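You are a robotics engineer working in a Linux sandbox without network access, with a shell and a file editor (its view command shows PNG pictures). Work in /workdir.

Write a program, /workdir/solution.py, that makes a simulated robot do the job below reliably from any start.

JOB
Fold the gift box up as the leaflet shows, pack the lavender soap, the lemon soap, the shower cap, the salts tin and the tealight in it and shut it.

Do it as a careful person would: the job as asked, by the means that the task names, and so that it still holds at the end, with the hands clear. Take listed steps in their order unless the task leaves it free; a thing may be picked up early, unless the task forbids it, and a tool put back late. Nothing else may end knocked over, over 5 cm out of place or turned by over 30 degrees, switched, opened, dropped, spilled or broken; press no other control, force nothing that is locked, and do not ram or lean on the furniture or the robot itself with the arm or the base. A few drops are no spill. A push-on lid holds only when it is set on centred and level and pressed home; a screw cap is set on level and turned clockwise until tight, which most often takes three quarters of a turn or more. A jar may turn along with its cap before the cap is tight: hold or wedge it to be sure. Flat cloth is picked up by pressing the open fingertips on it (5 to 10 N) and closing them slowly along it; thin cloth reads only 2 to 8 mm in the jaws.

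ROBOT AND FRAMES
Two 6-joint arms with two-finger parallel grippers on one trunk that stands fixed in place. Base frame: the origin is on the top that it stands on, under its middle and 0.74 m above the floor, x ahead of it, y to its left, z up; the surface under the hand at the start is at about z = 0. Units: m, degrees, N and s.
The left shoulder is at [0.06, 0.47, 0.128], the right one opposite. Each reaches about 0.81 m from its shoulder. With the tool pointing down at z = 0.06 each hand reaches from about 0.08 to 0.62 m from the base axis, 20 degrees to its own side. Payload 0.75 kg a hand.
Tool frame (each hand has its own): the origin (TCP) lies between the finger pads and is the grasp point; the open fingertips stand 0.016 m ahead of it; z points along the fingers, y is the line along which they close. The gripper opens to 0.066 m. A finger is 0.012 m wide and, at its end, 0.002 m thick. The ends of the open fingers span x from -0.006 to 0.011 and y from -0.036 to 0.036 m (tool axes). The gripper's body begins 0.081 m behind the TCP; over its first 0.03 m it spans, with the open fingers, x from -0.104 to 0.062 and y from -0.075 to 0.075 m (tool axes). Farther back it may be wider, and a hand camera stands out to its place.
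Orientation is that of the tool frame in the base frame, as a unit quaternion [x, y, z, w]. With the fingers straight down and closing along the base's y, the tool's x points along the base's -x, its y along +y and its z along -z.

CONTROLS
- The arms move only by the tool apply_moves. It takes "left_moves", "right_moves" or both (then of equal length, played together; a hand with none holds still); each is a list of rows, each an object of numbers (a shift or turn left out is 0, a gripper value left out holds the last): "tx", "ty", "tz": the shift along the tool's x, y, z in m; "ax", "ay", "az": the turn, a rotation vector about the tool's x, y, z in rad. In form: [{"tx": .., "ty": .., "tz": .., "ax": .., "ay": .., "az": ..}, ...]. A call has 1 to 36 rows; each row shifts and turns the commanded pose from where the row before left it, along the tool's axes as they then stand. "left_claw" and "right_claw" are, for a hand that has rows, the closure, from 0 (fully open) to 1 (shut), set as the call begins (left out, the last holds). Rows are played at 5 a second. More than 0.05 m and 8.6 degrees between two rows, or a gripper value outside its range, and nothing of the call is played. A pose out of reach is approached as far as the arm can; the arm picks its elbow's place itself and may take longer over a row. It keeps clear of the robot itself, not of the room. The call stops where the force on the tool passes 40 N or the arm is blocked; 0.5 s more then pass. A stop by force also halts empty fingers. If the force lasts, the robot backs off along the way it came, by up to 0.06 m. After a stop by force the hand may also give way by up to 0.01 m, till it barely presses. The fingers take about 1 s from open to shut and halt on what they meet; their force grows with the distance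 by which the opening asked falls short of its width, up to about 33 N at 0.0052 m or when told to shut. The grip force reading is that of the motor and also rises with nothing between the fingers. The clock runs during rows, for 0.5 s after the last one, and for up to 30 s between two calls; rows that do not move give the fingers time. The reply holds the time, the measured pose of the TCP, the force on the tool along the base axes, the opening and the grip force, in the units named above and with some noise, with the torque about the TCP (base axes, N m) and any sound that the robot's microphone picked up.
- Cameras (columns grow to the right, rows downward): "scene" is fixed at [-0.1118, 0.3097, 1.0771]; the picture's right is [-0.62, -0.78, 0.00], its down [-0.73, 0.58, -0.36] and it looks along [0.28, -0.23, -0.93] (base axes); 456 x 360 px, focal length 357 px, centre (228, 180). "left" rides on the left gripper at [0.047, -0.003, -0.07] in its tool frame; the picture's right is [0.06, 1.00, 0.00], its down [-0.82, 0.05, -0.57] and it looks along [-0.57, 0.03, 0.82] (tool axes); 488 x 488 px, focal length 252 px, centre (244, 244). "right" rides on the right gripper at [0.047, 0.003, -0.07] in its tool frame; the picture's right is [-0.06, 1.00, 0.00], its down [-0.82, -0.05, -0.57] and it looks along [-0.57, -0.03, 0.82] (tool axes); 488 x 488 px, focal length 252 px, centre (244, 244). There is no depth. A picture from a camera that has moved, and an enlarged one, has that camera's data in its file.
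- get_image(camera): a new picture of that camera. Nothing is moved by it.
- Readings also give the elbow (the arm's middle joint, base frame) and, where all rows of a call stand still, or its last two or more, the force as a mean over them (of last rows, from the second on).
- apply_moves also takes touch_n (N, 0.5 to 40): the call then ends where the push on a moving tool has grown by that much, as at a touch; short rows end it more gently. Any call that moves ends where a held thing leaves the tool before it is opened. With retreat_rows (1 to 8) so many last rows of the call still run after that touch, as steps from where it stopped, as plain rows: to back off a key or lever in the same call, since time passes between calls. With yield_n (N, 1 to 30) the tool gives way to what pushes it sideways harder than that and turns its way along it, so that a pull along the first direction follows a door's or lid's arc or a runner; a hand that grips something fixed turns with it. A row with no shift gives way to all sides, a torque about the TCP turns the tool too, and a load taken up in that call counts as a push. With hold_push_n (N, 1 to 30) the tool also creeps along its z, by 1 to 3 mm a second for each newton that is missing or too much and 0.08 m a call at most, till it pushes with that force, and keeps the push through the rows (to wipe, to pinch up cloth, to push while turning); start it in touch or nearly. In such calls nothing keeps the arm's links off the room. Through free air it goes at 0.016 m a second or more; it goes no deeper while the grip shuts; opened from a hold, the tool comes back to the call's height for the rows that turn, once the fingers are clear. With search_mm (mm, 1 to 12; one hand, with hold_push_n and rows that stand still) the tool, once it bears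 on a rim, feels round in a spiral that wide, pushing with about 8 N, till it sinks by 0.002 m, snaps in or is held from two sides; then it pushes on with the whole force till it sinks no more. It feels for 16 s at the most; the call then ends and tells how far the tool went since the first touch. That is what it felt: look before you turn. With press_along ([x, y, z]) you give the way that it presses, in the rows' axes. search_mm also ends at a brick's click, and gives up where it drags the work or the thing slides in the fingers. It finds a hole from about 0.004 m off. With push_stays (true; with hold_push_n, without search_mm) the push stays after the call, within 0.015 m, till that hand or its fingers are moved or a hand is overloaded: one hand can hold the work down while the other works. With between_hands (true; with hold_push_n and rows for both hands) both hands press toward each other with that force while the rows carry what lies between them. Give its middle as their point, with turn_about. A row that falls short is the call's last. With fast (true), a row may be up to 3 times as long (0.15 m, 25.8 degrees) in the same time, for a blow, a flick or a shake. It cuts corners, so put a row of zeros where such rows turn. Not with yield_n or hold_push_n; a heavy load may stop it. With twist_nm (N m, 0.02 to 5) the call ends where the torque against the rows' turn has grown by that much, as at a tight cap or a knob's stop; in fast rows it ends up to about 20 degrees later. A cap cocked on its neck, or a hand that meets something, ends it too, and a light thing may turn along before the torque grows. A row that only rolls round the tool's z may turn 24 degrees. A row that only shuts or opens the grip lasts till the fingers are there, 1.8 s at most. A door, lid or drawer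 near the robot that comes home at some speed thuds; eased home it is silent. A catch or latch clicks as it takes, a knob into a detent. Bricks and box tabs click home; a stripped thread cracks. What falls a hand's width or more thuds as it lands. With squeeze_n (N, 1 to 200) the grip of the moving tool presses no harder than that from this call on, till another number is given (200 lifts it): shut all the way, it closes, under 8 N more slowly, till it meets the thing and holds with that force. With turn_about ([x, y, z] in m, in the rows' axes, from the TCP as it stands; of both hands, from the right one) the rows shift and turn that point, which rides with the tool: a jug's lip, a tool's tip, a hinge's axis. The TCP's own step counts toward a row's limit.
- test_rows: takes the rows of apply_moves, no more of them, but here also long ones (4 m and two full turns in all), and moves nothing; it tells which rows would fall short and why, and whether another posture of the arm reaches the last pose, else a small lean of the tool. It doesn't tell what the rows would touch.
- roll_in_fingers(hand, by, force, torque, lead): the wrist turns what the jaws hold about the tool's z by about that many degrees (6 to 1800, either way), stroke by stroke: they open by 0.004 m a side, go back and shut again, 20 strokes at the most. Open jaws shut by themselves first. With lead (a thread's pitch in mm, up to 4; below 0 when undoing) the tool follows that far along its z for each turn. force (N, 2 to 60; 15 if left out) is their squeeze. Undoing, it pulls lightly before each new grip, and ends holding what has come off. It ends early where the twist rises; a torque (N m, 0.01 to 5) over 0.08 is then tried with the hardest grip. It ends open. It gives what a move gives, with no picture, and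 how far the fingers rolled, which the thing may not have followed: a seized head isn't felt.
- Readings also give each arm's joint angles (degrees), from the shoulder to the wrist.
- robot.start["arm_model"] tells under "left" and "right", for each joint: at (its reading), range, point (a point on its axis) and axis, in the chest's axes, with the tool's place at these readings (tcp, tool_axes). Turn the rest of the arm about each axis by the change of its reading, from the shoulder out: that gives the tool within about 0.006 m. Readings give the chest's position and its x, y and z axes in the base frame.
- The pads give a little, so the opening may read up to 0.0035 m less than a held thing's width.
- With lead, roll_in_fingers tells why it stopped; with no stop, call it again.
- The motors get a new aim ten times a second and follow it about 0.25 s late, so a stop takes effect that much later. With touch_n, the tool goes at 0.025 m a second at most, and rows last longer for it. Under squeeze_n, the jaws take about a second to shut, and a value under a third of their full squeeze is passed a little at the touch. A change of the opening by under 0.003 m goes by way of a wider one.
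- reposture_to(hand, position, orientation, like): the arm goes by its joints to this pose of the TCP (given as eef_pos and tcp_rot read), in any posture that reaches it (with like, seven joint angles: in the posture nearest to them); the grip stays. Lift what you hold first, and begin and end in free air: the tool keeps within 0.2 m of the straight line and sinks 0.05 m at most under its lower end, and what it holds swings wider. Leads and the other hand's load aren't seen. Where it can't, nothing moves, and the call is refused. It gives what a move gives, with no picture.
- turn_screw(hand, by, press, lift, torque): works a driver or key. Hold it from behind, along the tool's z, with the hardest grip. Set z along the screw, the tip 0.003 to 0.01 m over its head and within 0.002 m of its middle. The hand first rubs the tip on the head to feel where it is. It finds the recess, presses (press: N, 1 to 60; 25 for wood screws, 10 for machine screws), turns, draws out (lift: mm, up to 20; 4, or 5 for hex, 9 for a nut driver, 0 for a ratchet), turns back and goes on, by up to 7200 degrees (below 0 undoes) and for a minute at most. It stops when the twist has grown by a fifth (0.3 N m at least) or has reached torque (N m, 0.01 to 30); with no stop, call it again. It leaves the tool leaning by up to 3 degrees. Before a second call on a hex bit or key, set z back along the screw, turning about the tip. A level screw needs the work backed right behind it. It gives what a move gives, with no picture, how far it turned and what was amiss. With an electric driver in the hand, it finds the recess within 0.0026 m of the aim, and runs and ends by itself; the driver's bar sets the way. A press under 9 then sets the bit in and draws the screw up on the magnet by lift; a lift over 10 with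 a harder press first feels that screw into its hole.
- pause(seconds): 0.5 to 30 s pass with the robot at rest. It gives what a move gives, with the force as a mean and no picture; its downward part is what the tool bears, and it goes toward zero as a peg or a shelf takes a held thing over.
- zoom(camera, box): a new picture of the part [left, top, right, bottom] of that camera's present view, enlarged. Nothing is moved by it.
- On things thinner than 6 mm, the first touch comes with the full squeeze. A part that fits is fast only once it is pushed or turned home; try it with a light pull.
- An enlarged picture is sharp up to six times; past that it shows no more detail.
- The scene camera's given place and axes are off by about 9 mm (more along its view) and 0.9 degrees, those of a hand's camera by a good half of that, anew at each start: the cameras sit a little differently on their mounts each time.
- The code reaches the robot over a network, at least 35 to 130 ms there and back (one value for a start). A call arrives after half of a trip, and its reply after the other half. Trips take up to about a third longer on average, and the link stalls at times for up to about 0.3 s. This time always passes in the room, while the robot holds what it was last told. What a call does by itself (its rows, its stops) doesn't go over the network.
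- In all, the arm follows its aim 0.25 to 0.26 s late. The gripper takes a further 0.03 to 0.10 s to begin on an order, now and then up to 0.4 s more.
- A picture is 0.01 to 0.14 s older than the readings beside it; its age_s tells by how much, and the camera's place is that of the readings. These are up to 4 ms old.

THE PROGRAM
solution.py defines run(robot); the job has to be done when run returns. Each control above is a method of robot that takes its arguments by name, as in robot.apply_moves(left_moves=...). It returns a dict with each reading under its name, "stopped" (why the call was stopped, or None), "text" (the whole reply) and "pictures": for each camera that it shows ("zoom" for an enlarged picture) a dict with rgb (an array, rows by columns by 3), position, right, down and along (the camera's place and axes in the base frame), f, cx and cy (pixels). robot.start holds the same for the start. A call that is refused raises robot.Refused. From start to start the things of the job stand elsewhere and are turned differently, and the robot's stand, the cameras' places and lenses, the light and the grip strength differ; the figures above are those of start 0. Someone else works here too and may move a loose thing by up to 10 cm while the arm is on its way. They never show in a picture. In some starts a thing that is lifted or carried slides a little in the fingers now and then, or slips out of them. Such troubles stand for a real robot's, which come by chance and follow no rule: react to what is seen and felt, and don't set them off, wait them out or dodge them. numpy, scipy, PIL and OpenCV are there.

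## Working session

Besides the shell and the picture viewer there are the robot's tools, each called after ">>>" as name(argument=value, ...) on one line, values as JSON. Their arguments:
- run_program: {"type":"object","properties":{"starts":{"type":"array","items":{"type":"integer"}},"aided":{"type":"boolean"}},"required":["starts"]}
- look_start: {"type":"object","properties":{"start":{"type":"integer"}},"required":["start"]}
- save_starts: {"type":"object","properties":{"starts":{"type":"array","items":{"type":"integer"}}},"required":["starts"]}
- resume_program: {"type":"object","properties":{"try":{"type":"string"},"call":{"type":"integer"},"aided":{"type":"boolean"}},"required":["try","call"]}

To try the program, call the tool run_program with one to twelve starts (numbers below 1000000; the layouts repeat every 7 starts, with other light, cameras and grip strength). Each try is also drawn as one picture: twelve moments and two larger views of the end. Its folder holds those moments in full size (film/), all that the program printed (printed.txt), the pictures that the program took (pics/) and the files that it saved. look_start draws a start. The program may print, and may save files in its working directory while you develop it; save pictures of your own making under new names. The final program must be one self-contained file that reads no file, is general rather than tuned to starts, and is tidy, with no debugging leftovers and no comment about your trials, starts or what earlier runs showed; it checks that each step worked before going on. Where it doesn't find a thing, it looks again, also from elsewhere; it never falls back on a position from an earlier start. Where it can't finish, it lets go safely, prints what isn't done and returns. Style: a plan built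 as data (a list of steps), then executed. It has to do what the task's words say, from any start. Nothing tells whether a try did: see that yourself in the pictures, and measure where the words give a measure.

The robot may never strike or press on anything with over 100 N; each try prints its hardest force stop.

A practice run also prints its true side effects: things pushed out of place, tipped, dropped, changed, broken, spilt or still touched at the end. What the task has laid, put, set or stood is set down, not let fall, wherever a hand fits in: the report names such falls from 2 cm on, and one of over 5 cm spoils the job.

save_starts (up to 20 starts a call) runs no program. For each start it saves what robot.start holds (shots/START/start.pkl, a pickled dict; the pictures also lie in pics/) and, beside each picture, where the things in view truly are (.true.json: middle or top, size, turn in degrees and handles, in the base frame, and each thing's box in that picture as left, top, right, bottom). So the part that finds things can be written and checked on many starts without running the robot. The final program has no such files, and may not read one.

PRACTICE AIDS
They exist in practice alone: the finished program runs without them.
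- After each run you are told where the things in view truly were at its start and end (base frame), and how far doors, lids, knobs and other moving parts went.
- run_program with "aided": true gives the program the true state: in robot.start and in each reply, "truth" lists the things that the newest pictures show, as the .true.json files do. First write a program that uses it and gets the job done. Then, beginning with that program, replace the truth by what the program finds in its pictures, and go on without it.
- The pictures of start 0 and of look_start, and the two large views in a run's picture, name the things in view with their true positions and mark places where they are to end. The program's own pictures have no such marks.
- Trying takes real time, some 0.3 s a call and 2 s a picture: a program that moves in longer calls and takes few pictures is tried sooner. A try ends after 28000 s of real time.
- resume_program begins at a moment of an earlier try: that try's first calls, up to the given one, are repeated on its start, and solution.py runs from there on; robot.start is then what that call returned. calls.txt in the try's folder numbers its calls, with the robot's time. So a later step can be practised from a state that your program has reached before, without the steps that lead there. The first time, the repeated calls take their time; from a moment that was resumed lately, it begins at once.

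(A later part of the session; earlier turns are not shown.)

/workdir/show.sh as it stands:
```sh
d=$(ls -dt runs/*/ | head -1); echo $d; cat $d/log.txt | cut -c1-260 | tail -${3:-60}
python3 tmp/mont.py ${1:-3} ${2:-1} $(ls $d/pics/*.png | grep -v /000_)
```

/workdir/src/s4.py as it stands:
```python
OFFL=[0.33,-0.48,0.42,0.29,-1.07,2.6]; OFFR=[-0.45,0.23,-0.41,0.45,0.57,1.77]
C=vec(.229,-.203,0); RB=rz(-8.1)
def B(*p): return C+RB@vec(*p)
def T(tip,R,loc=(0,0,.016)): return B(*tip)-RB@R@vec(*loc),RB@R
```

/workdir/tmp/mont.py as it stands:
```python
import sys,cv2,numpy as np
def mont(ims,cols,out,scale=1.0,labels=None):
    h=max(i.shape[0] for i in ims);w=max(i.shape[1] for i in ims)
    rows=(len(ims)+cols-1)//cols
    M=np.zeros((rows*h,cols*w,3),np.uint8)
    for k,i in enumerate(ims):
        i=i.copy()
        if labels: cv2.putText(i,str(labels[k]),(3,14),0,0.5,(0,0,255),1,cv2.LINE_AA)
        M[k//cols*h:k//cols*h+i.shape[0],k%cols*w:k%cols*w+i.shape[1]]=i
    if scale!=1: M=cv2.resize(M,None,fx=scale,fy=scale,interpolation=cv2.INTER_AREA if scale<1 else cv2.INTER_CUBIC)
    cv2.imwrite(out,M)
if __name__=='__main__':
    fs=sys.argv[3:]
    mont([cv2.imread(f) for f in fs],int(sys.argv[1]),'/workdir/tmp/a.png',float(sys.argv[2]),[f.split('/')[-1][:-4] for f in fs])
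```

>>> resume_program(try="013_start4", call=23, aided=true)

```text
start 4: the program ran to its end; ended at 77 s after 23 calls; force stops 0; side effects: welcome is still touched; picture: runs/014_start4/film.png
truly, at the start (base frame, m): gift box middle [0.229, -0.203, 0.002], turned -8.0 degrees; lavender soap middle [0.191, 0.353, 0.01], turned 120.0 degrees; gift box inside top [0.229, -0.201, 0.003], turned -8.0 degrees; lemon soap middle [0.132, 0.243, 0.01], turned -162.0 degrees; shower cap middle [0.236, 0.468, 0.009], turned -178.0 degrees; salts tin middle [0.221, 0.24, 0.01], turned 62.0 degrees; tealight middle [0.394, 0.271, 0.009], turned 116.0 degrees; gift box right front ear middle [0.339, -0.337, 0.002], turned to -0.0 degrees (shut 90.0, open 0.0); gift box inner wall middle [0.204, -0.379, 0.002], turned to -0.0 degrees (shut 90.0, open 0.0); gift box wall top middle [0.208, -0.35, 0.002], turned to -0.0 degrees (shut 90.0, open 0.0); gift box front wall middle [0.212, -0.32, 0.002], turned to -0.0 degrees (shut 90.0, open 0.0); gift box right side middle [0.355, -0.221, 0.002], turned to 0.0 degrees (shut 90.0, open 0.0); gift box left front ear middle [0.085, -0.301, 0.002], turned to -0.0 degrees (shut 90.0, open 0.0); gift box right back ear middle [0.372, -0.105, 0.002], turned to 0.0 degrees (shut 90.0, open 0.0)
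truly, at the end (base frame, m): gift box middle [0.227, -0.203, 0.002], turned -9.0 degrees; lavender soap middle [0.191, 0.353, 0.01], turned 120.0 degrees; gift box inside top [0.228, -0.201, 0.003], turned -9.0 degrees; lemon soap middle [0.132, 0.243, 0.01], turned -162.0 degrees; shower cap middle [0.236, 0.468, 0.009], turned -178.0 degrees; salts tin middle [0.221, 0.24, 0.01], turned 62.0 degrees; tealight middle [0.394, 0.271, 0.009], turned 116.0 degrees; gift box right side middle [0.351, -0.222, 0.014], turned to 27.3 degrees (shut 90.0, open 0.0); gift box left side middle [0.101, -0.184, 0.002], turned to 0.1 degrees (shut 90.0, open 0.0); gift box back wall middle [0.245, -0.086, 0.002], turned to 0.1 degrees (shut 90.0, open 0.0); gift box left back ear middle [0.118, -0.067, 0.002], turned to 0.1 degrees (shut 90.0, open 0.0); gift box right back ear middle [0.369, -0.105, 0.014], turned to 0.0 degrees (shut 90.0, open 0.0); gift box front wall middle [0.209, -0.32, 0.002], turned to 0.0 degrees (shut 90.0, open 0.0); gift box left front ear middle [0.083, -0.3, 0.002], turned to -0.0 degrees (shut 90.0, open 0.0); gift box wall top middle [0.205, -0.349, 0.002], turned to -0.0 degrees (shut 90.0, open 0.0); gift box inner wall middle [0.201, -0.378, 0.002], turned to -0.0 degrees (shut 90.0, open 0.0)
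truly, parts that move: gift box right front ear turns from 90 (shut) to 0 (open) degrees: -0 at the start, -0 to -0 on the way, -0 at the end; gift box inner wall turns from 90 (shut) to 0 (open) degrees: -0 at the start, -0 to -0 on the way, -0 at the end; gift box wall top turns from 90 (shut) to 0 (open) degrees: -0 at the start, -0 to -0 on the way, -0 at the end; gift box front wall turns from 90 (shut) to 0 (open) degrees: -0 at the start, -0 to -0 on the way, 0 at the end; gift box right side turns from 90 (shut) to 0 (open) degrees: 0 at the start, 0 to 102.8 on the way, 27.3 at the end; gift box left front ear turns from 90 (shut) to 0 (open) degrees: -0 at the start, -0 to -0 on the way, -0 at the end; gift box right back ear turns from 90 (shut) to 0 (open) degrees: 0 at the start, 0 to 0 on the way, 0 at the end; gift box left side turns from 90 (shut) to 0 (open) degrees: 0 at the start, 0 to 0.1 on the way, 0.1 at the end
```

```bash
cd /workdir; sh show.sh 6 0.55 | cut -c1-170
```

```text
runs/014_start4/
24 r err [-10.7   2.1  -6.3] [-0.7  1.8  0.1] F [ 1.4  1.9 -1.5] w 0.066 dq [ 0.1  0.4 -0.2 -0.3 -0.2  0.4]  
   25 right {'': ([0.227, -0.203, 0.002], -9.0, 0), 'right side': 6.8}
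26 r err [1.7 0.2 2.3] [-0.1 -0.1  0.1] F [-1.6 -1.2 -1. ] w 0.066 dq   
   27 right {'': ([0.227, -0.203, 0.002], -9.0, 0), 'right side': 6.8}
28 r err [ 1.7 -0.3  1.3] [-0.1  0.  -0.1] F [1.5 1.1 0.3] w 0.066 dq   
29 r err [-0.8 -0.8  0.2] [-0.2 -0.2 -0.1] F [1.1 0.3 0.3] w 0.066 dq   
   30 right {'': ([0.227, -0.203, 0.002], -9.0, 0), 'right side': 6.8}
31 r err [ 0.5 -0.1  0. ] [-0.1 -0.  -0.2] F [-2.5 -1.5 -0.7] w 0.066 dq   
   32 right {'': ([0.227, -0.203, 0.002], -9.0, 0), 'right side': 5.7}
33 r err [-1.1  0.5 -0.1] [-0.1 -0.1 -0.4] F [0.6 0.  0.1] w 0.066 dq   
   34 right {'': ([0.227, -0.203, 0.002], -9.0, 0), 'right side': 7.1}
35 r err [1.  0.6 0.4] [-0.1  0.1 -0.4] F [-1.7 -0.6 -0.7] w 0.066 dq   
   36 right {'': ([0.227, -0.203, 0.002], -9.0, 0), 'right side': 5.7}
37 r err [-0.4 -0.1 -0.5] [-0.2 -0.1 -0.2] F [ 2.8  2.4 -0.7] w 0.066 dq   
   38 right {'': ([0.227, -0.203, 0.002], -9.0, 0), 'right side': 5.7}
39 r err [ 0.6 -1.1  0.9] [-0.2 -0.1 -0.4] F [-0.5 -0.7 -0.2] w 0.066 dq   
   40 right {'': ([0.227, -0.203, 0.002], -9.0, 0), 'right side': 5.7}
41 r err [12.6 -2.9 20.7] [ 1.3 -3.2 -1.3] F [  2.1 -13.4  35.4] w 0.065 dq   
   42 right {'': ([0.227, -0.203, 0.001], -9.0, 0), 'right side': 102.8}
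43 r err [0.5 0.9 0.8] [-0.1  0.1 -0.3] F [-1.4 -2.8 -1.1] w 0.066 dq   
   44 right {'': ([0.227, -0.203, 0.002], -9.0, 0), 'right side': 27.2}
45 r err [0.6 0.5 1.3] [ 0.1 -0.3 -0.2] F [ 0.5  0.8 -0.2] w 0.066 dq   
   46 right {'': ([0.227, -0.203, 0.002], -9.0, 0), 'right side': 27.3}
```

View /workdir/tmp/a.png

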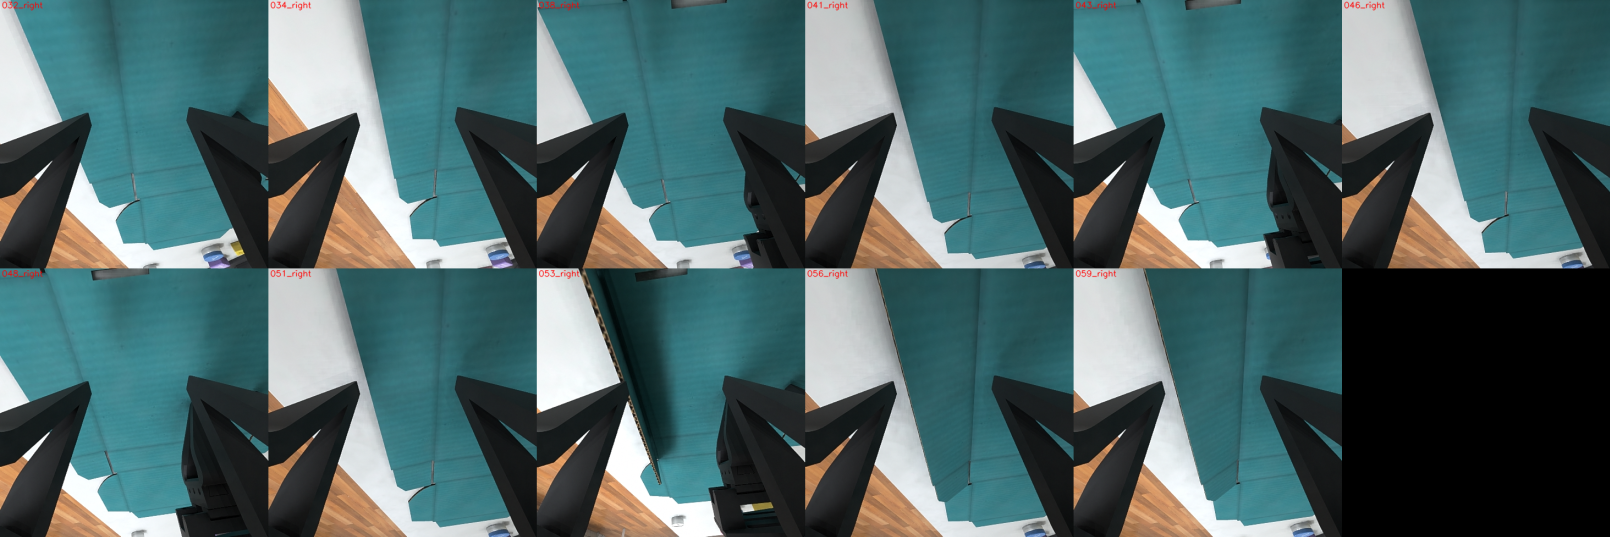

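```bash
cd /workdir; ls; ls src tmp runs; wc -l src/*.py; cat mk.sh show.sh
```

```text
lib0.py
mk.sh
pics
runs
shots
show.sh
solution.py
src
start0
tmp
runs:
002_start1
003_start0
004_start4
005_start11
005_start4
006_start11
006_start4
007_start4
008_start4
009_start4
010_start4
011_start4
012_start4
013_start4
014_start4

src:
arm.py
card.py
dev0.py
dev1.py
kin.py
s4.py

tmp:
006_start11.png
006_start4.png
a.png
b.png
cal.pkl
cal2.py
cal3.py
calib.py
fr.py
fr2.py
l.py
mont.py
rect.py
sc0.png
sc4.png
t.py
   85 src/arm.py
   83 src/card.py
   13 src/dev0.py
   44 src/dev1.py
   84 src/kin.py
    4 src/s4.py
  313 total
cat src/kin.py src/card.py src/arm.py src/dev0.py src/dev1.py src/s4.py - > solution.py
d=$(ls -dt runs/*/ | head -1); echo $d; cat $d/log.txt | cut -c1-260 | tail -${3:-60}
python3 tmp/mont.py ${1:-3} ${2:-1} $(ls $d/pics/*.png | grep -v /000_)
```

```bash
cd /workdir; cat src/kin.py src/card.py src/arm.py
```

```text
import numpy as np, cv2, time
from scipy.spatial.transform import Rotation as Rot

DOWN = np.diag([-1.0, 1.0, -1.0])
SIGN = {"left": -1.0, "right": 1.0}
LOW = np.array([-175, -104, 2, -175, -105, -175.0])
HIGH = np.array([175, 70, 178, 175, 126, 175.0])


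def vec(*a):
    return np.array(a, float)


def unit(v):
    return np.asarray(v, float) / np.linalg.norm(v)


def rx(a):
    c, s = np.cos(np.radians(a)), np.sin(np.radians(a))
    return np.array([[1, 0, 0], [0, c, -s], [0, s, c]])


def ry(a):
    c, s = np.cos(np.radians(a)), np.sin(np.radians(a))
    return np.array([[c, 0, s], [0, 1, 0], [-s, 0, c]])


def rz(a):
    c, s = np.cos(np.radians(a)), np.sin(np.radians(a))
    return np.array([[c, -s, 0], [s, c, 0], [0, 0, 1]])


def expm(v):
    return cv2.Rodrigues(np.asarray(v, float))[0]


def logm(R):
    return Rot.from_matrix(R).as_rotvec()


def chain(hand, q):
    """Joint points, joint axes, TCP and tool axes for six joint angles."""
    s = SIGN[hand]
    shoulder = vec(0.06, -0.47 * s, 0.128)
    R1 = rz(s * q[0])
    R2 = R1 @ ry(q[1])
    elbow = shoulder + R2 @ vec(0.06, 0, 0.3)
    R3 = R2 @ ry(q[2])
    wrist = elbow + 0.3 * R3[:, 2]
    R4 = R3 @ rz(s * q[3])
    R5 = R4 @ ry(q[4])
    R6 = R5 @ rz(s * q[5])
    points = np.array([shoulder, shoulder, elbow, wrist, wrist, wrist])
    axes = np.array([s * R1[:, 2], R1[:, 1], R1[:, 1], s * R3[:, 2], R4[:, 1], s * R5[:, 2]])
    return points, axes, wrist + 0.2 * R6[:, 2], R6


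def fk(hand, q):
    return chain(hand, q)[2:]


def ik(hand, p, R, near=None, flip=False):
    """Joint angles for a tool pose (elbow up), or None if it is out of reach."""
    s = SIGN[hand]
    w = p - 0.2 * R[:, 2] - vec(0.06, -0.47 * s, 0.128)
    q1 = s * np.degrees(np.arctan2(w[1], w[0]))
    r, upper = np.hypot(w[0], w[1]), np.hypot(0.06, 0.3)
    d = np.hypot(r, w[2])
    if d > upper + 0.3 - 1e-4:
        return None
    bend = np.degrees(np.arctan2(0.06, 0.3))
    q2 = np.degrees(np.arctan2(r, w[2]) - np.arccos((upper ** 2 + d * d - 0.09) / (2 * upper * d))) - bend
    q3 = 180 - np.degrees(np.arccos((upper ** 2 + 0.09 - d * d) / (0.6 * upper))) + bend
    M = (rz(s * q1) @ ry(q2 + q3)).T @ R
    out = []
    for k in (1, -1):
        q5 = k * np.degrees(np.arccos(np.clip(M[2, 2], -1, 1)))
        q4 = s * np.degrees(np.arctan2(k * M[1, 2], k * M[0, 2]))
        q6 = s * np.degrees(np.arctan2(k * M[2, 1], -k * M[2, 0]))
        out.append(vec(q1, q2, q3, q4, q5, q6))
    if near is None:
        return out[int(flip)]
    out = [near + (q - near + 180) % 360 - 180 for q in out]
    return min(out, key=lambda q: np.abs(q - near).sum())


# ---------------------------------------------------------------- the blank
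# Box frame: origin under the middle of the floor panel, +y toward the lid, z up.
CARD = 0.003
HX, HY, WALL = 0.1015, 0.0915, 0.053
EAR_Y, TOP_Y, INNER_Y, LID_Y, FLAP_Y, WING_X = 0.0885, 0.1445, 0.151, 0.145, 0.3175, 0.0975


def make_panels():
    """name: (parent, point on the crease, crease axis, outline); folding up turns about the axis."""
    def both(half):
        return [(x, y) for x, y in half] + [(-x, y) for x, y in half[::-1]]
    panels = {
        "floor": (None, None, None, both([(HX, -HY), (HX, HY)])),
        "front": ("floor", (0, -HY), (-1, 0), both([(0.1028, -TOP_Y), (0.1028, -HY)])),
        "top": ("front", (0, -TOP_Y), (-1, 0), both([(0.0988, -INNER_Y), (0.0988, -TOP_Y)])),
        "inner": ("top", (0, -INNER_Y), (-1, 0), both([(0.039, -0.2025), (0.040, -0.2055), (0.072, -0.2055),
                                                       (0.073, -0.2025), (0.097, -0.2025), (0.0988, -INNER_Y)])),
        "back": ("floor", (0, HY), (1, 0), both([(HX, HY), (HX, LID_Y)])),
        "lid": ("back", (0, LID_Y), (1, 0), both([(WING_X, LID_Y), (WING_X, FLAP_Y)])),
        "flap": ("lid", (0, FLAP_Y), (1, 0), both([(0.0917, FLAP_Y), (0.0802, 0.3615)])),
    }
    for s, tag in ((1, "+"), (-1, "-")):
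        def put(points, t=1):
            return [(s * x, t * y) for x, y in points][::s * t]
        panels["side" + tag] = ("floor", (s * HX, 0), (0, -s),
                                put([(HX, -EAR_Y), (0.1544, -EAR_Y), (0.1544, EAR_Y), (HX, EAR_Y)]))
        ear = [(0.1043, EAR_Y), (0.1524, EAR_Y), (0.1524, 0.1283), (0.1428, 0.1483), (0.1043, 0.1483)]
        panels["front ear" + tag] = ("side" + tag, (0, -EAR_Y), (-1, 0), put(ear, -1))
        panels["back ear" + tag] = ("side" + tag, (0, EAR_Y), (1, 0), put(ear))
        panels["wing" + tag] = ("lid", (s * WING_X, 0), (0, -s),
                                put([(WING_X, 0.1515), (0.110, 0.1555), (0.1215, 0.166), (0.132, 0.181),
                                     (0.1419, 0.200), (0.1419, 0.2925), (WING_X, 0.309)]))
    return panels


PANELS = make_panels()
NAMES = list(PANELS)
SLOTS = [[(a, -0.0878), (a, -0.0832), (b, -0.0832), (b, -0.0878)] for a, b in ((0.038, 0.0745), (-0.0745, -0.038))]


def frames(angles):
    """For each panel (R, t) that takes its flat coordinates into the box frame."""
    out = {"floor": (np.eye(3), np.zeros(3))}
    for name, (parent, point, axis, _) in PANELS.items():
        if parent:
            turn = expm(np.radians(angles.get(name, 0.0)) * vec(*axis, 0))
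            pivot = vec(*point, CARD / 2)
            R, t = out[parent]
            out[name] = (R @ turn, t + R @ (pivot - turn @ pivot))
    return out


def inside(outline, xy, margin=0.0):
    """Which points lie in the convex hull of an outline, at least margin from its rim."""
    hull = cv2.convexHull(np.float32(outline))[:, 0].astype(float)
    edge = np.roll(hull, -1, 0) - hull
    normal = np.c_[edge[:, 1], -edge[:, 0]] / np.linalg.norm(edge, axis=1)[:, None]
    return (xy @ normal.T - (hull * normal).sum(1) < -margin).all(1)


def make_samples(gap=0.005):
    """Points along the panels' edges: panel, place, outward normal, and whether it is a crease."""
    found = []
    rims = [(n, PANELS[n][3]) for n in NAMES] + [("floor", s) for s in SLOTS]
    for name, outline in rims:
        pts = np.array(outline)
        others = [n for n in NAMES if PANELS[n][0] == name or PANELS[name][0] == n]
        for a, b in zip(pts, np.roll(pts, -1, 0)):
            length = np.linalg.norm(b - a)
            n = int(round(length / gap))
            normal = vec(b[1] - a[1], a[0] - b[0]) / length
            for k in range(n if length > 0.004 else 0):
                p = a + (b - a) * (k + 0.5) / n
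                meets = [o for o in others if inside(PANELS[o][3], (p + 0.0005 * normal)[None])[0]]
                if not meets or meets[0] != PANELS[name][0]:
                    found.append((NAMES.index(name), *p, *normal, NAMES.index(meets[0]) if meets else -1))
    found = np.array(found)
    return found[:, 0].astype(int), found[:, 1:3], found[:, 3:5], found[:, 5].astype(int)


S_PANEL, S_XY, S_OUT, S_CREASE = make_samples()


# ---------------------------------------------------------------- the arms
STIFFNESS = vec(2.5, 3.0, 4.0, 0.8, 1.5, 0.5)  # N m per degree


def gravity(hand, q):
    """Rough weight torque (N m) on the shoulder."""
    points, axes, _, R = chain(hand, q)
    masses = ((0.8, 0.2 * points[1] + 0.8 * points[2]), (0.8, (points[2] + points[3]) / 2),
              (0.9, points[3] + R @ vec(-0.02, 0, 0.09)))
    return sum(axes[1] @ np.cross(c - points[1], vec(0, 0, -9.8 * m)) for m, c in masses)


def blend(a, b, step=0.03, turn=6.0):
    """Poses on the straight way from a to b, without a."""
    w = logm(a[1].T @ b[1])
    n = max(1, int(np.ceil(max(np.linalg.norm(b[0] - a[0]) / step, np.degrees(np.linalg.norm(w)) / turn) - 1e-6)))
    return [(a[0] + (b[0] - a[0]) * k / n, a[1] @ expm(w * k / n)) for k in range(1, n + 1)]


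class Arm:
    """One arm: turns true tool poses into rows, allowing for joint offsets, sag and friction."""

    def __init__(self, hand, reading):
        self.hand = hand
        self.offset = np.zeros(6)
        self.bias = np.zeros(6)
        self.read(reading)
        self.command = self.raw
        self.aim = self.pose
        self.push = np.zeros(3)

    def read(self, r):
        self.raw = vec(*r[self.hand + "_eef_pos"]), Rot.from_quat(r[self.hand + "_tcp_rot"]).as_matrix()
        near = np.delete(vec(*r[self.hand + "_joint angles"]), 2)
        q = ik(self.hand, *self.raw, near=near)
        self.q = near if q is None or np.abs(q - near).max() > 1.5 else q
        self.force = vec(*r[self.hand + "_force"])
        self.width = r[self.hand + "_grip_width"]

    @property
    def pose(self):
        return fk(self.hand, self.q + self.offset)

    def lag(self, q, way):
        """Where the joints come to rest relative to their command when they arrive moving that way."""
        load = gravity(self.hand, q)
        friction = vec(0.17, 0.6 + 0.08 * load, 0.55, 0.15, 0.3, 0.22)
        return self.bias + vec(0, 0.2 * load - 0.5, 0, 0, 0, 0) - way * friction

    def rows(self, path, push=None):
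        """Rows that lead the tool through the path; push is a force (N) for it to exert on the way."""
        push = np.zeros(3) if push is None else push
        q, poses, way = self.q, [], np.zeros(6)
        for k, (p, R) in enumerate(path):
            share = min(1.0, (k + 1) / 2)
            new = ik(self.hand, p, R, near=q + self.offset)
            if new is None:
                raise Unreachable(self.hand, p)
            new = new - self.offset
            way = np.clip((new - q) / 0.12, -1, 1) if np.abs(new - q).max() > 1e-6 else way
            q = new
            points, axes, _, _ = chain(self.hand, q)
            give = np.cross(axes, p - points) @ (share * push + (1 - share) * self.push) / STIFFNESS
            poses.append(fk(self.hand, q + give - self.lag(q, way)))
        poses += [poses[-1], fk(self.hand, q + give - self.lag(q, 0.4 * way))]
        self.aim, self.push, self.goal = path[-1], push, q
        out = []
        for pose in poses:
            group = []
            for p, R in blend(self.command, pose, 0.048, 8.3):
                p0, R0 = self.command
                group.append(dict(zip(("tx", "ty", "tz", "ax", "ay", "az"),
                                      map(float, np.r_[R0.T @ (p - p0), logm(R0.T @ R)]))))
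                self.command = p, R
            out.append(group)
        return out

    def learn(self):
        self.bias += 0.5 * np.clip(self.q - self.goal, -1, 1)


class Unreachable(Exception):
    pass
```

```bash
cd /workdir; cat src/dev0.py src/dev1.py src/s4.py; tail -60 solution.py
```

```text
import pickle
np.set_printoptions(precision=4,suppress=True,linewidth=160)
def rows_between(p0,R0,p1,R1,n=None,step=0.04,ang=7.5):
    rv=logm(R0.T@R1)
    if n is None: n=max(1,int(np.ceil(max(np.linalg.norm(p1-p0)/step,np.degrees(np.linalg.norm(rv))/ang))))
    out=[];R=R0
    for i in range(n):
        d=R.T@(p1-p0)/n
        out.append(dict(zip(('tx','ty','tz','ax','ay','az'),map(float,list(d)+list(rv/n)))))
        R=R@expm(rv/n)
    return out
def pose(r,h): return np.array(r[h+'_eef_pos']),Rot.from_quat(r[h+'_tcp_rot']).as_matrix()
def joints(r,h): return np.delete(np.array(r[h+'_joint angles']),2)

LOG=[]
def say(*a):
    with open('log.txt','a') as f: print(*a,file=f)
class Dev:
    def __init__(s,robot,state=None):
        s.robot=robot; s.r=robot.start; s.n=0
        s.arm={h:Arm(h,s.r) for h in SIGN}
        s.arm['left'].offset=np.array(OFFL); s.arm['right'].offset=np.array(OFFR)
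        for a in s.arm.values(): a.aim=a.pose
        s.scene=robot.start['pictures'].get('scene')
        if state:
            s.scene,s.n,dd=pickle.load(open('/workdir/runs/%s/st%d.pkl'%state,'rb'))
            for h in SIGN: s.arm[h].__dict__.update(dd[h])
    def save(s):
        pickle.dump(({k:v for k,v in s.scene.items() if k!='rgb'},s.n,{h:a.__dict__ for h,a in s.arm.items()}),open('st%d.pkl'%s.n,'wb'))
    def play(s,paths,push={},claw={},free=False,**k):
        n=max(len(p) for p in paths.values())
        g={h:s.arm[h].rows(list(p)+[p[-1]]*(n-len(p)),push.get(h)) for h,p in paths.items()}
        rows={h:[] for h in g}
        for i in range(n+2):
            m=max(len(g[h][i]) for h in g)
            for h in g: rows[h]+=g[h][i]+[{}]*(m-len(g[h][i]))
        N=len(rows[h])
        for i in range(0,N,36):
            s.r=s.robot.apply_moves(**{h+'_moves':rows[h][i:i+36] for h in g},**{h+'_claw':float(v) for h,v in claw.items()},**k); s.n+=1
        for a in s.arm.values(): a.read(s.r)
        for h in g:
            a=s.arm[h]
            if free: a.learn()
            p,R=a.pose
            say(s.n,h[0],'err',np.round((p-a.aim[0])*1000,1),np.round(np.degrees(logm(R@a.aim[1].T)),1),'F',a.force,'w',a.width,'dq',np.round(a.q-ik(h,*a.command,near=a.q)-a.lag(a.q,0),1) if push.get(h) is not None else '',s.r['stopped'] or '',[l for l in s.r['text'].split('\n') if 'sound' in l or 'hear' in l] or '')
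        s.save()
    def go(s,h,p,R,step=.03,push=None,claw=None,free=False,**k):
        s.play({h:blend(s.arm[h].aim,(p,R),step)},{h:push},{} if claw is None else {h:claw},free,**k)
    def pic(s,c):
        r=s.robot.get_image(camera=c); s.n+=1
        if 'truth' in r: say('  ',s.n,c,{t['name'][9:]:(t.get('now') if 'now' in t else (t['centre'],t['yaw'],t['tilt'])) for t in r['truth'] if t['name'].startswith('gift box') and 'inside' not in t['name'] and abs(t.get('now',9))>.4})
        return r['pictures'][c]
    def zoom(s,P,half=40):
        c=s.scene; d=P-c['position']; w=d@c['along']
        u,v=d@c['right']/w*c['f']+c['cx'],d@c['down']/w*c['f']+c['cy']
        s.n+=1
        return s.robot.zoom(camera='scene',box=[int(u-half*1.27),int(v-half),int(u+half*1.27),int(v+half)])
OFFL=[0.33,-0.48,0.42,0.29,-1.07,2.6]; OFFR=[-0.45,0.23,-0.41,0.45,0.57,1.77]
C=vec(.229,-.203,0); RB=rz(-8.1)
def B(*p): return C+RB@vec(*p)
def T(tip,R,loc=(0,0,.016)): return B(*tip)-RB@R@vec(*loc),RB@R
        s.arm['left'].offset=np.array(OFFL); s.arm['right'].offset=np.array(OFFR)
        for a in s.arm.values(): a.aim=a.pose
        s.scene=robot.start['pictures'].get('scene')
        if state:
            s.scene,s.n,dd=pickle.load(open('/workdir/runs/%s/st%d.pkl'%state,'rb'))
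            for h in SIGN: s.arm[h].__dict__.update(dd[h])
    def save(s):
        pickle.dump(({k:v for k,v in s.scene.items() if k!='rgb'},s.n,{h:a.__dict__ for h,a in s.arm.items()}),open('st%d.pkl'%s.n,'wb'))
    def play(s,paths,push={},claw={},free=False,**k):
        n=max(len(p) for p in paths.values())
        g={h:s.arm[h].rows(list(p)+[p[-1]]*(n-len(p)),push.get(h)) for h,p in paths.items()}
        rows={h:[] for h in g}
        for i in range(n+2):
            m=max(len(g[h][i]) for h in g)
            for h in g: rows[h]+=g[h][i]+[{}]*(m-len(g[h][i]))
        N=len(rows[h])
        for i in range(0,N,36):
            s.r=s.robot.apply_moves(**{h+'_moves':rows[h][i:i+36] for h in g},**{h+'_claw':float(v) for h,v in claw.items()},**k); s.n+=1
        for a in s.arm.values(): a.read(s.r)
        for h in g:
            a=s.arm[h]
            if free: a.learn()
            p,R=a.pose
            say(s.n,h[0],'err',np.round((p-a.aim[0])*1000,1),np.round(np.degrees(logm(R@a.aim[1].T)),1),'F',a.force,'w',a.width,'dq',np.round(a.q-ik(h,*a.command,near=a.q)-a.lag(a.q,0),1) if push.get(h) is not None else '',s.r['stopped'] or '',[l for l in s.r['text'].split('\n') if 'sound' in l or 'hear' in l] or '')
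        s.save()
    def go(s,h,p,R,step=.03,push=None,claw=None,free=False,**k):
        s.play({h:blend(s.arm[h].aim,(p,R),step)},{h:push},{} if claw is None else {h:claw},free,**k)
    def pic(s,c):
        r=s.robot.get_image(camera=c); s.n+=1
        if 'truth' in r: say('  ',s.n,c,{t['name'][9:]:(t.get('now') if 'now' in t else (t['centre'],t['yaw'],t['tilt'])) for t in r['truth'] if t['name'].startswith('gift box') and 'inside' not in t['name'] and abs(t.get('now',9))>.4})
        return r['pictures'][c]
    def zoom(s,P,half=40):
        c=s.scene; d=P-c['position']; w=d@c['along']
        u,v=d@c['right']/w*c['f']+c['cx'],d@c['down']/w*c['f']+c['cy']
        s.n+=1
        return s.robot.zoom(camera='scene',box=[int(u-half*1.27),int(v-half),int(u+half*1.27),int(v+half)])
OFFL=[0.33,-0.48,0.42,0.29,-1.07,2.6]; OFFR=[-0.45,0.23,-0.41,0.45,0.57,1.77]
C=vec(.229,-.203,0); RB=rz(-8.1)
def B(*p): return C+RB@vec(*p)
def T(tip,R,loc=(0,0,.016)): return B(*tip)-RB@R@vec(*loc),RB@R
def run(robot):
    global C,RB
    d=Dev(robot,('013_start4',23))
    C=vec(.227,-.203,0); RB=rz(-8.6)
    lo=(0,-.033,.016)
    R=ry(5)@rz(88)@DOWN
    def arc(a,r=.052,R=R): return T((HX+r*np.cos(np.radians(a)),-.02,r*np.sin(np.radians(a))),R,lo)
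    def arc0(a,r=.052): return T((HX+r*np.cos(np.radians(a)),0,r*np.sin(np.radians(a))),R,lo)
    d.play({'right':[arc0(a) for a in range(20,46,5)]},{'right':RB@ry(-30)@vec(-8,0,0)})
    d.pic('right')
    d.play({'right':[arc0(45,.062),arc0(35,.07),arc0(20,.07)]})
    d.pic('right')
    d.play({'right':[arc0(10,.07)]})
    for top in (70,90,110,130):
        d.play({'right':[arc(10,.06)]+[arc(a,.04) for a in range(10,top+1,10)]})
        d.pic('right')
        d.play({'right':[arc(a,.04) for a in range(top-10,9,-10)]+[arc(10,.06)]})
        d.pic('right')
    d.play({'right':[arc(10,.06)]*30})
    d.pic('right')
```

View /workdir/start0/pics/000_scene.png

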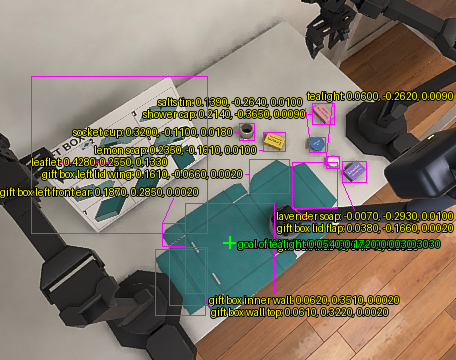

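```bash
cd /workdir; ls runs/003_start0 runs/003_start0/pics runs/014_start4 runs/014_start4/pics pics; cat runs/014_start4/log.txt | cut -c1-220; cat runs/014_start4/calls.txt | cut -c1-150 | tail -50
```

```text
pics:

runs/003_start0:
calls.txt
film
film.png
pics
printed.txt
solution.py

runs/003_start0/pics:
000_left.json
000_left.png
000_right.json
000_right.png
000_scene.json
000_scene.png
001_zoom.json
001_zoom.png
002_zoom.json
002_zoom.png
003_zoom.json
003_zoom.png
004_zoom.json
004_zoom.png
005_zoom.json
005_zoom.png
006_zoom.json
006_zoom.png
007_zoom.json
007_zoom.png

runs/014_start4:
calls.txt
film
film.png
log.txt
pics
printed.txt
solution.py
st24.pkl
st26.pkl
st28.pkl
st29.pkl
st31.pkl
st33.pkl
st35.pkl
st37.pkl
st39.pkl
st41.pkl
st43.pkl
st45.pkl

runs/014_start4/pics:
032_right.json
032_right.png
034_right.json
034_right.png
038_right.json
038_right.png
041_right.json
041_right.png
043_right.json
043_right.png
046_right.json
046_right.png
048_right.json
048_right.png
051_right.json
051_right.png
053_right.json
053_right.png
056_right.json
056_right.png
059_right.json
059_right.png
24 r err [-10.7   2.1  -6.3] [-0.7  1.8  0.1] F [ 1.4  1.9 -1.5] w 0.066 dq [ 0.1  0.4 -0.2 -0.3 -0.2  0.4]  
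   25 right {'': ([0.227, -0.203, 0.002], -9.0, 0), 'right side': 6.8}
26 r err [1.7 0.2 2.3] [-0.1 -0.1  0.1] F [-1.6 -1.2 -1. ] w 0.066 dq   
   27 right {'': ([0.227, -0.203, 0.002], -9.0, 0), 'right side': 6.8}
28 r err [ 1.7 -0.3  1.3] [-0.1  0.  -0.1] F [1.5 1.1 0.3] w 0.066 dq   
29 r err [-0.8 -0.8  0.2] [-0.2 -0.2 -0.1] F [1.1 0.3 0.3] w 0.066 dq   
   30 right {'': ([0.227, -0.203, 0.002], -9.0, 0), 'right side': 6.8}
31 r err [ 0.5 -0.1  0. ] [-0.1 -0.  -0.2] F [-2.5 -1.5 -0.7] w 0.066 dq   
   32 right {'': ([0.227, -0.203, 0.002], -9.0, 0), 'right side': 5.7}
33 r err [-1.1  0.5 -0.1] [-0.1 -0.1 -0.4] F [0.6 0.  0.1] w 0.066 dq   
   34 right {'': ([0.227, -0.203, 0.002], -9.0, 0), 'right side': 7.1}
35 r err [1.  0.6 0.4] [-0.1  0.1 -0.4] F [-1.7 -0.6 -0.7] w 0.066 dq   
   36 right {'': ([0.227, -0.203, 0.002], -9.0, 0), 'right side': 5.7}
37 r err [-0.4 -0.1 -0.5] [-0.2 -0.1 -0.2] F [ 2.8  2.4 -0.7] w 0.066 dq   
   38 right {'': ([0.227, -0.203, 0.002], -9.0, 0), 'right side': 5.7}
39 r err [ 0.6 -1.1  0.9] [-0.2 -0.1 -0.4] F [-0.5 -0.7 -0.2] w 0.066 dq   
   40 right {'': ([0.227, -0.203, 0.002], -9.0, 0), 'right side': 5.7}
41 r err [12.6 -2.9 20.7] [ 1.3 -3.2 -1.3] F [  2.1 -13.4  35.4] w 0.065 dq   
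   42 right {'': ([0.227, -0.203, 0.001], -9.0, 0), 'right side': 102.8}
43 r err [0.5 0.9 0.8] [-0.1  0.1 -0.3] F [-1.4 -2.8 -1.1] w 0.066 dq   
   44 right {'': ([0.227, -0.203, 0.002], -9.0, 0), 'right side': 27.2}
45 r err [0.6 0.5 1.3] [ 0.1 -0.3 -0.2] F [ 0.5  0.8 -0.2] w 0.066 dq   
   46 right {'': ([0.227, -0.203, 0.002], -9.0, 0), 'right side': 27.3}
1 6.0 s apply_moves
2 7.8 s apply_moves
3 9.3 s apply_moves
4 10.5 s apply_moves
5 14.5 s apply_moves
6 16.1 s apply_moves
7 17.7 s apply_moves
8 19.3 s apply_moves
9 20.8 s apply_moves
10 20.8 s get_image
11 22.2 s apply_moves
12 22.4 s get_image
13 24.2 s apply_moves
14 25.8 s apply_moves
15 27.4 s apply_moves
16 28.8 s apply_moves
17 28.9 s get_image
18 30.4 s apply_moves
19 30.5 s get_image
20 31.7 s apply_moves
21 33.3 s apply_moves
22 34.9 s apply_moves
23 37.8 s apply_moves
24 40.1 s apply_moves
25 40.2 s get_image
26 41.8 s apply_moves
27 42.0 s get_image
28 43.2 s apply_moves
29 45.8 s apply_moves
30 45.9 s get_image
31 48.4 s apply_moves
32 48.5 s get_image
33 51.6 s apply_moves
34 51.7 s get_image
35 54.6 s apply_moves
36 54.7 s get_image
37 58.1 s apply_moves
38 58.3 s get_image
39 61.5 s apply_moves
40 61.6 s get_image
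41 65.5 s apply_moves
42 65.8 s get_image
43 69.4 s apply_moves
44 69.5 s get_image
45 76.6 s apply_moves
46 76.7 s get_image
```

```bash
cd /workdir; cat tmp/mont.py; python3 tmp/mont.py 3 1 runs/003_start0/pics/00[1-6]_zoom.png; python3 -c "
import json
t=json.load(open('shots/4/pics/000_scene.true.json'))
t=t if isinstance(t,list) else t.get('things',t)
for x in t: print(x)
"
```

```text
import sys,cv2,numpy as np
def mont(ims,cols,out,scale=1.0,labels=None):
    h=max(i.shape[0] for i in ims);w=max(i.shape[1] for i in ims)
    rows=(len(ims)+cols-1)//cols
    M=np.zeros((rows*h,cols*w,3),np.uint8)
    for k,i in enumerate(ims):
        i=i.copy()
        if labels: cv2.putText(i,str(labels[k]),(3,14),0,0.5,(0,0,255),1,cv2.LINE_AA)
        M[k//cols*h:k//cols*h+i.shape[0],k%cols*w:k%cols*w+i.shape[1]]=i
    if scale!=1: M=cv2.resize(M,None,fx=scale,fy=scale,interpolation=cv2.INTER_AREA if scale<1 else cv2.INTER_CUBIC)
    cv2.imwrite(out,M)
if __name__=='__main__':
    fs=sys.argv[3:]
    mont([cv2.imread(f) for f in fs],int(sys.argv[1]),'/workdir/tmp/a.png',float(sys.argv[2]),[f.split('/')[-1][:-4] for f in fs])
{'name': 'gift box', 'centre': [0.229, -0.203, 0.002], 'size': [0.203, 0.183, 0.003], 'yaw': -8.0, 'tilt': 0, 'foot_top_z': [0.0, 0.003], 'box': [85, 176, 164, 262]}
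{'name': 'lavender soap', 'centre': [0.191, 0.353, 0.01], 'size': [0.062, 0.042, 0.02], 'yaw': 120.0, 'tilt': 0, 'foot_top_z': [0.0, 0.02], 'box': [274, 113, 297, 137]}
{'name': 'gift box inside', 'top': [0.229, -0.201, 0.003], 'size': [0.176, 0.146], 'yaw': -8.0}
{'name': 'lemon soap', 'centre': [0.132, 0.243, 0.01], 'size': [0.062, 0.042, 0.02], 'yaw': -162.0, 'tilt': 0, 'foot_top_z': [0.0, 0.02], 'box': [233, 111, 256, 135]}
{'name': 'shower cap', 'centre': [0.236, 0.468, 0.009], 'size': [0.068, 0.04, 0.018], 'yaw': -178.0, 'tilt': 0, 'foot_top_z': [0.0, 0.018], 'box': [314, 109, 337, 134]}
{'name': 'salts tin', 'centre': [0.221, 0.24, 0.01], 'size': [0.05, 0.05, 0.02], 'yaw': 62.0, 'tilt': 0, 'foot_top_z': [0.0, 0.02], 'box': [249, 140, 266, 158]}
{'name': 'tealight', 'centre': [0.394, 0.271, 0.009], 'size': [0.038, 0.038, 0.018], 'yaw': 116.0, 'tilt': 0, 'foot_top_z': [0.0, 0.018], 'box': [286, 189, 300, 202]}
{'name': 'gift box right front ear', 'centre': [0.339, -0.337, 0.002], 'handles': [[0.331, -0.359, 0.002]], 'moves': 'turns', 'axis': [-0.99, 0.14, 0.0], 'pivot': [0.344, -0.308, 0.002], 'now': -0.0, 'shut_open': [90.0, 0.0], 'box': [85, 262, 109, 283]}
{'name': 'gift box inner wall', 'centre': [0.204, -0.379, 0.002], 'handles': [[0.201, -0.397, 0.002]], 'moves': 'turns', 'axis': [-0.99, 0.14, 0.0], 'pivot': [0.207, -0.353, 0.002], 'now': -0.0, 'shut_open': [90.0, 0.0], 'box': [51, 203, 83, 272]}
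{'name': 'gift box wall top', 'centre': [0.208, -0.35, 0.002], 'moves': 'turns', 'axis': [-0.99, 0.14, 0.0], 'pivot': [0.208, -0.346, 0.002], 'now': -0.0, 'shut_open': [90.0, 0.0], 'box': [66, 202, 85, 267]}
{'name': 'gift box front wall', 'centre': [0.212, -0.32, 0.002], 'moves': 'turns', 'axis': [-0.99, 0.14, 0.0], 'pivot': [0.216, -0.294, 0.002], 'now': -0.0, 'shut_open': [90.0, 0.0], 'box': [68, 195, 104, 268]}
{'name': 'gift box right side', 'centre': [0.355, -0.221, 0.002], 'moves': 'turns', 'axis': [-0.14, -0.99, 0.0], 'pivot': [0.329, -0.217, 0.002], 'now': 0.0, 'shut_open': [90.0, 0.0], 'box': [105, 241, 169, 279]}
{'name': 'gift box left front ear', 'centre': [0.085, -0.301, 0.002], 'handles': [[0.093, -0.325, 0.002]], 'moves': 'turns', 'axis': [-0.99, 0.14, 0.0], 'pivot': [0.089, -0.272, 0.002], 'now': -0.0, 'shut_open': [90.0, 0.0], 'box': [63, 179, 86, 200]}
{'name': 'gift box right back ear', 'centre': [0.372, -0.105, 0.002], 'handles': [[0.371, -0.082, 0.002]], 'moves': 'turns', 'axis': [0.99, -0.14, 0.0], 'pivot': [0.369, -0.134, 0.002], 'now': 0.0, 'shut_open': [90.0, 0.0], 'box': [164, 236, 187, 258]}
```

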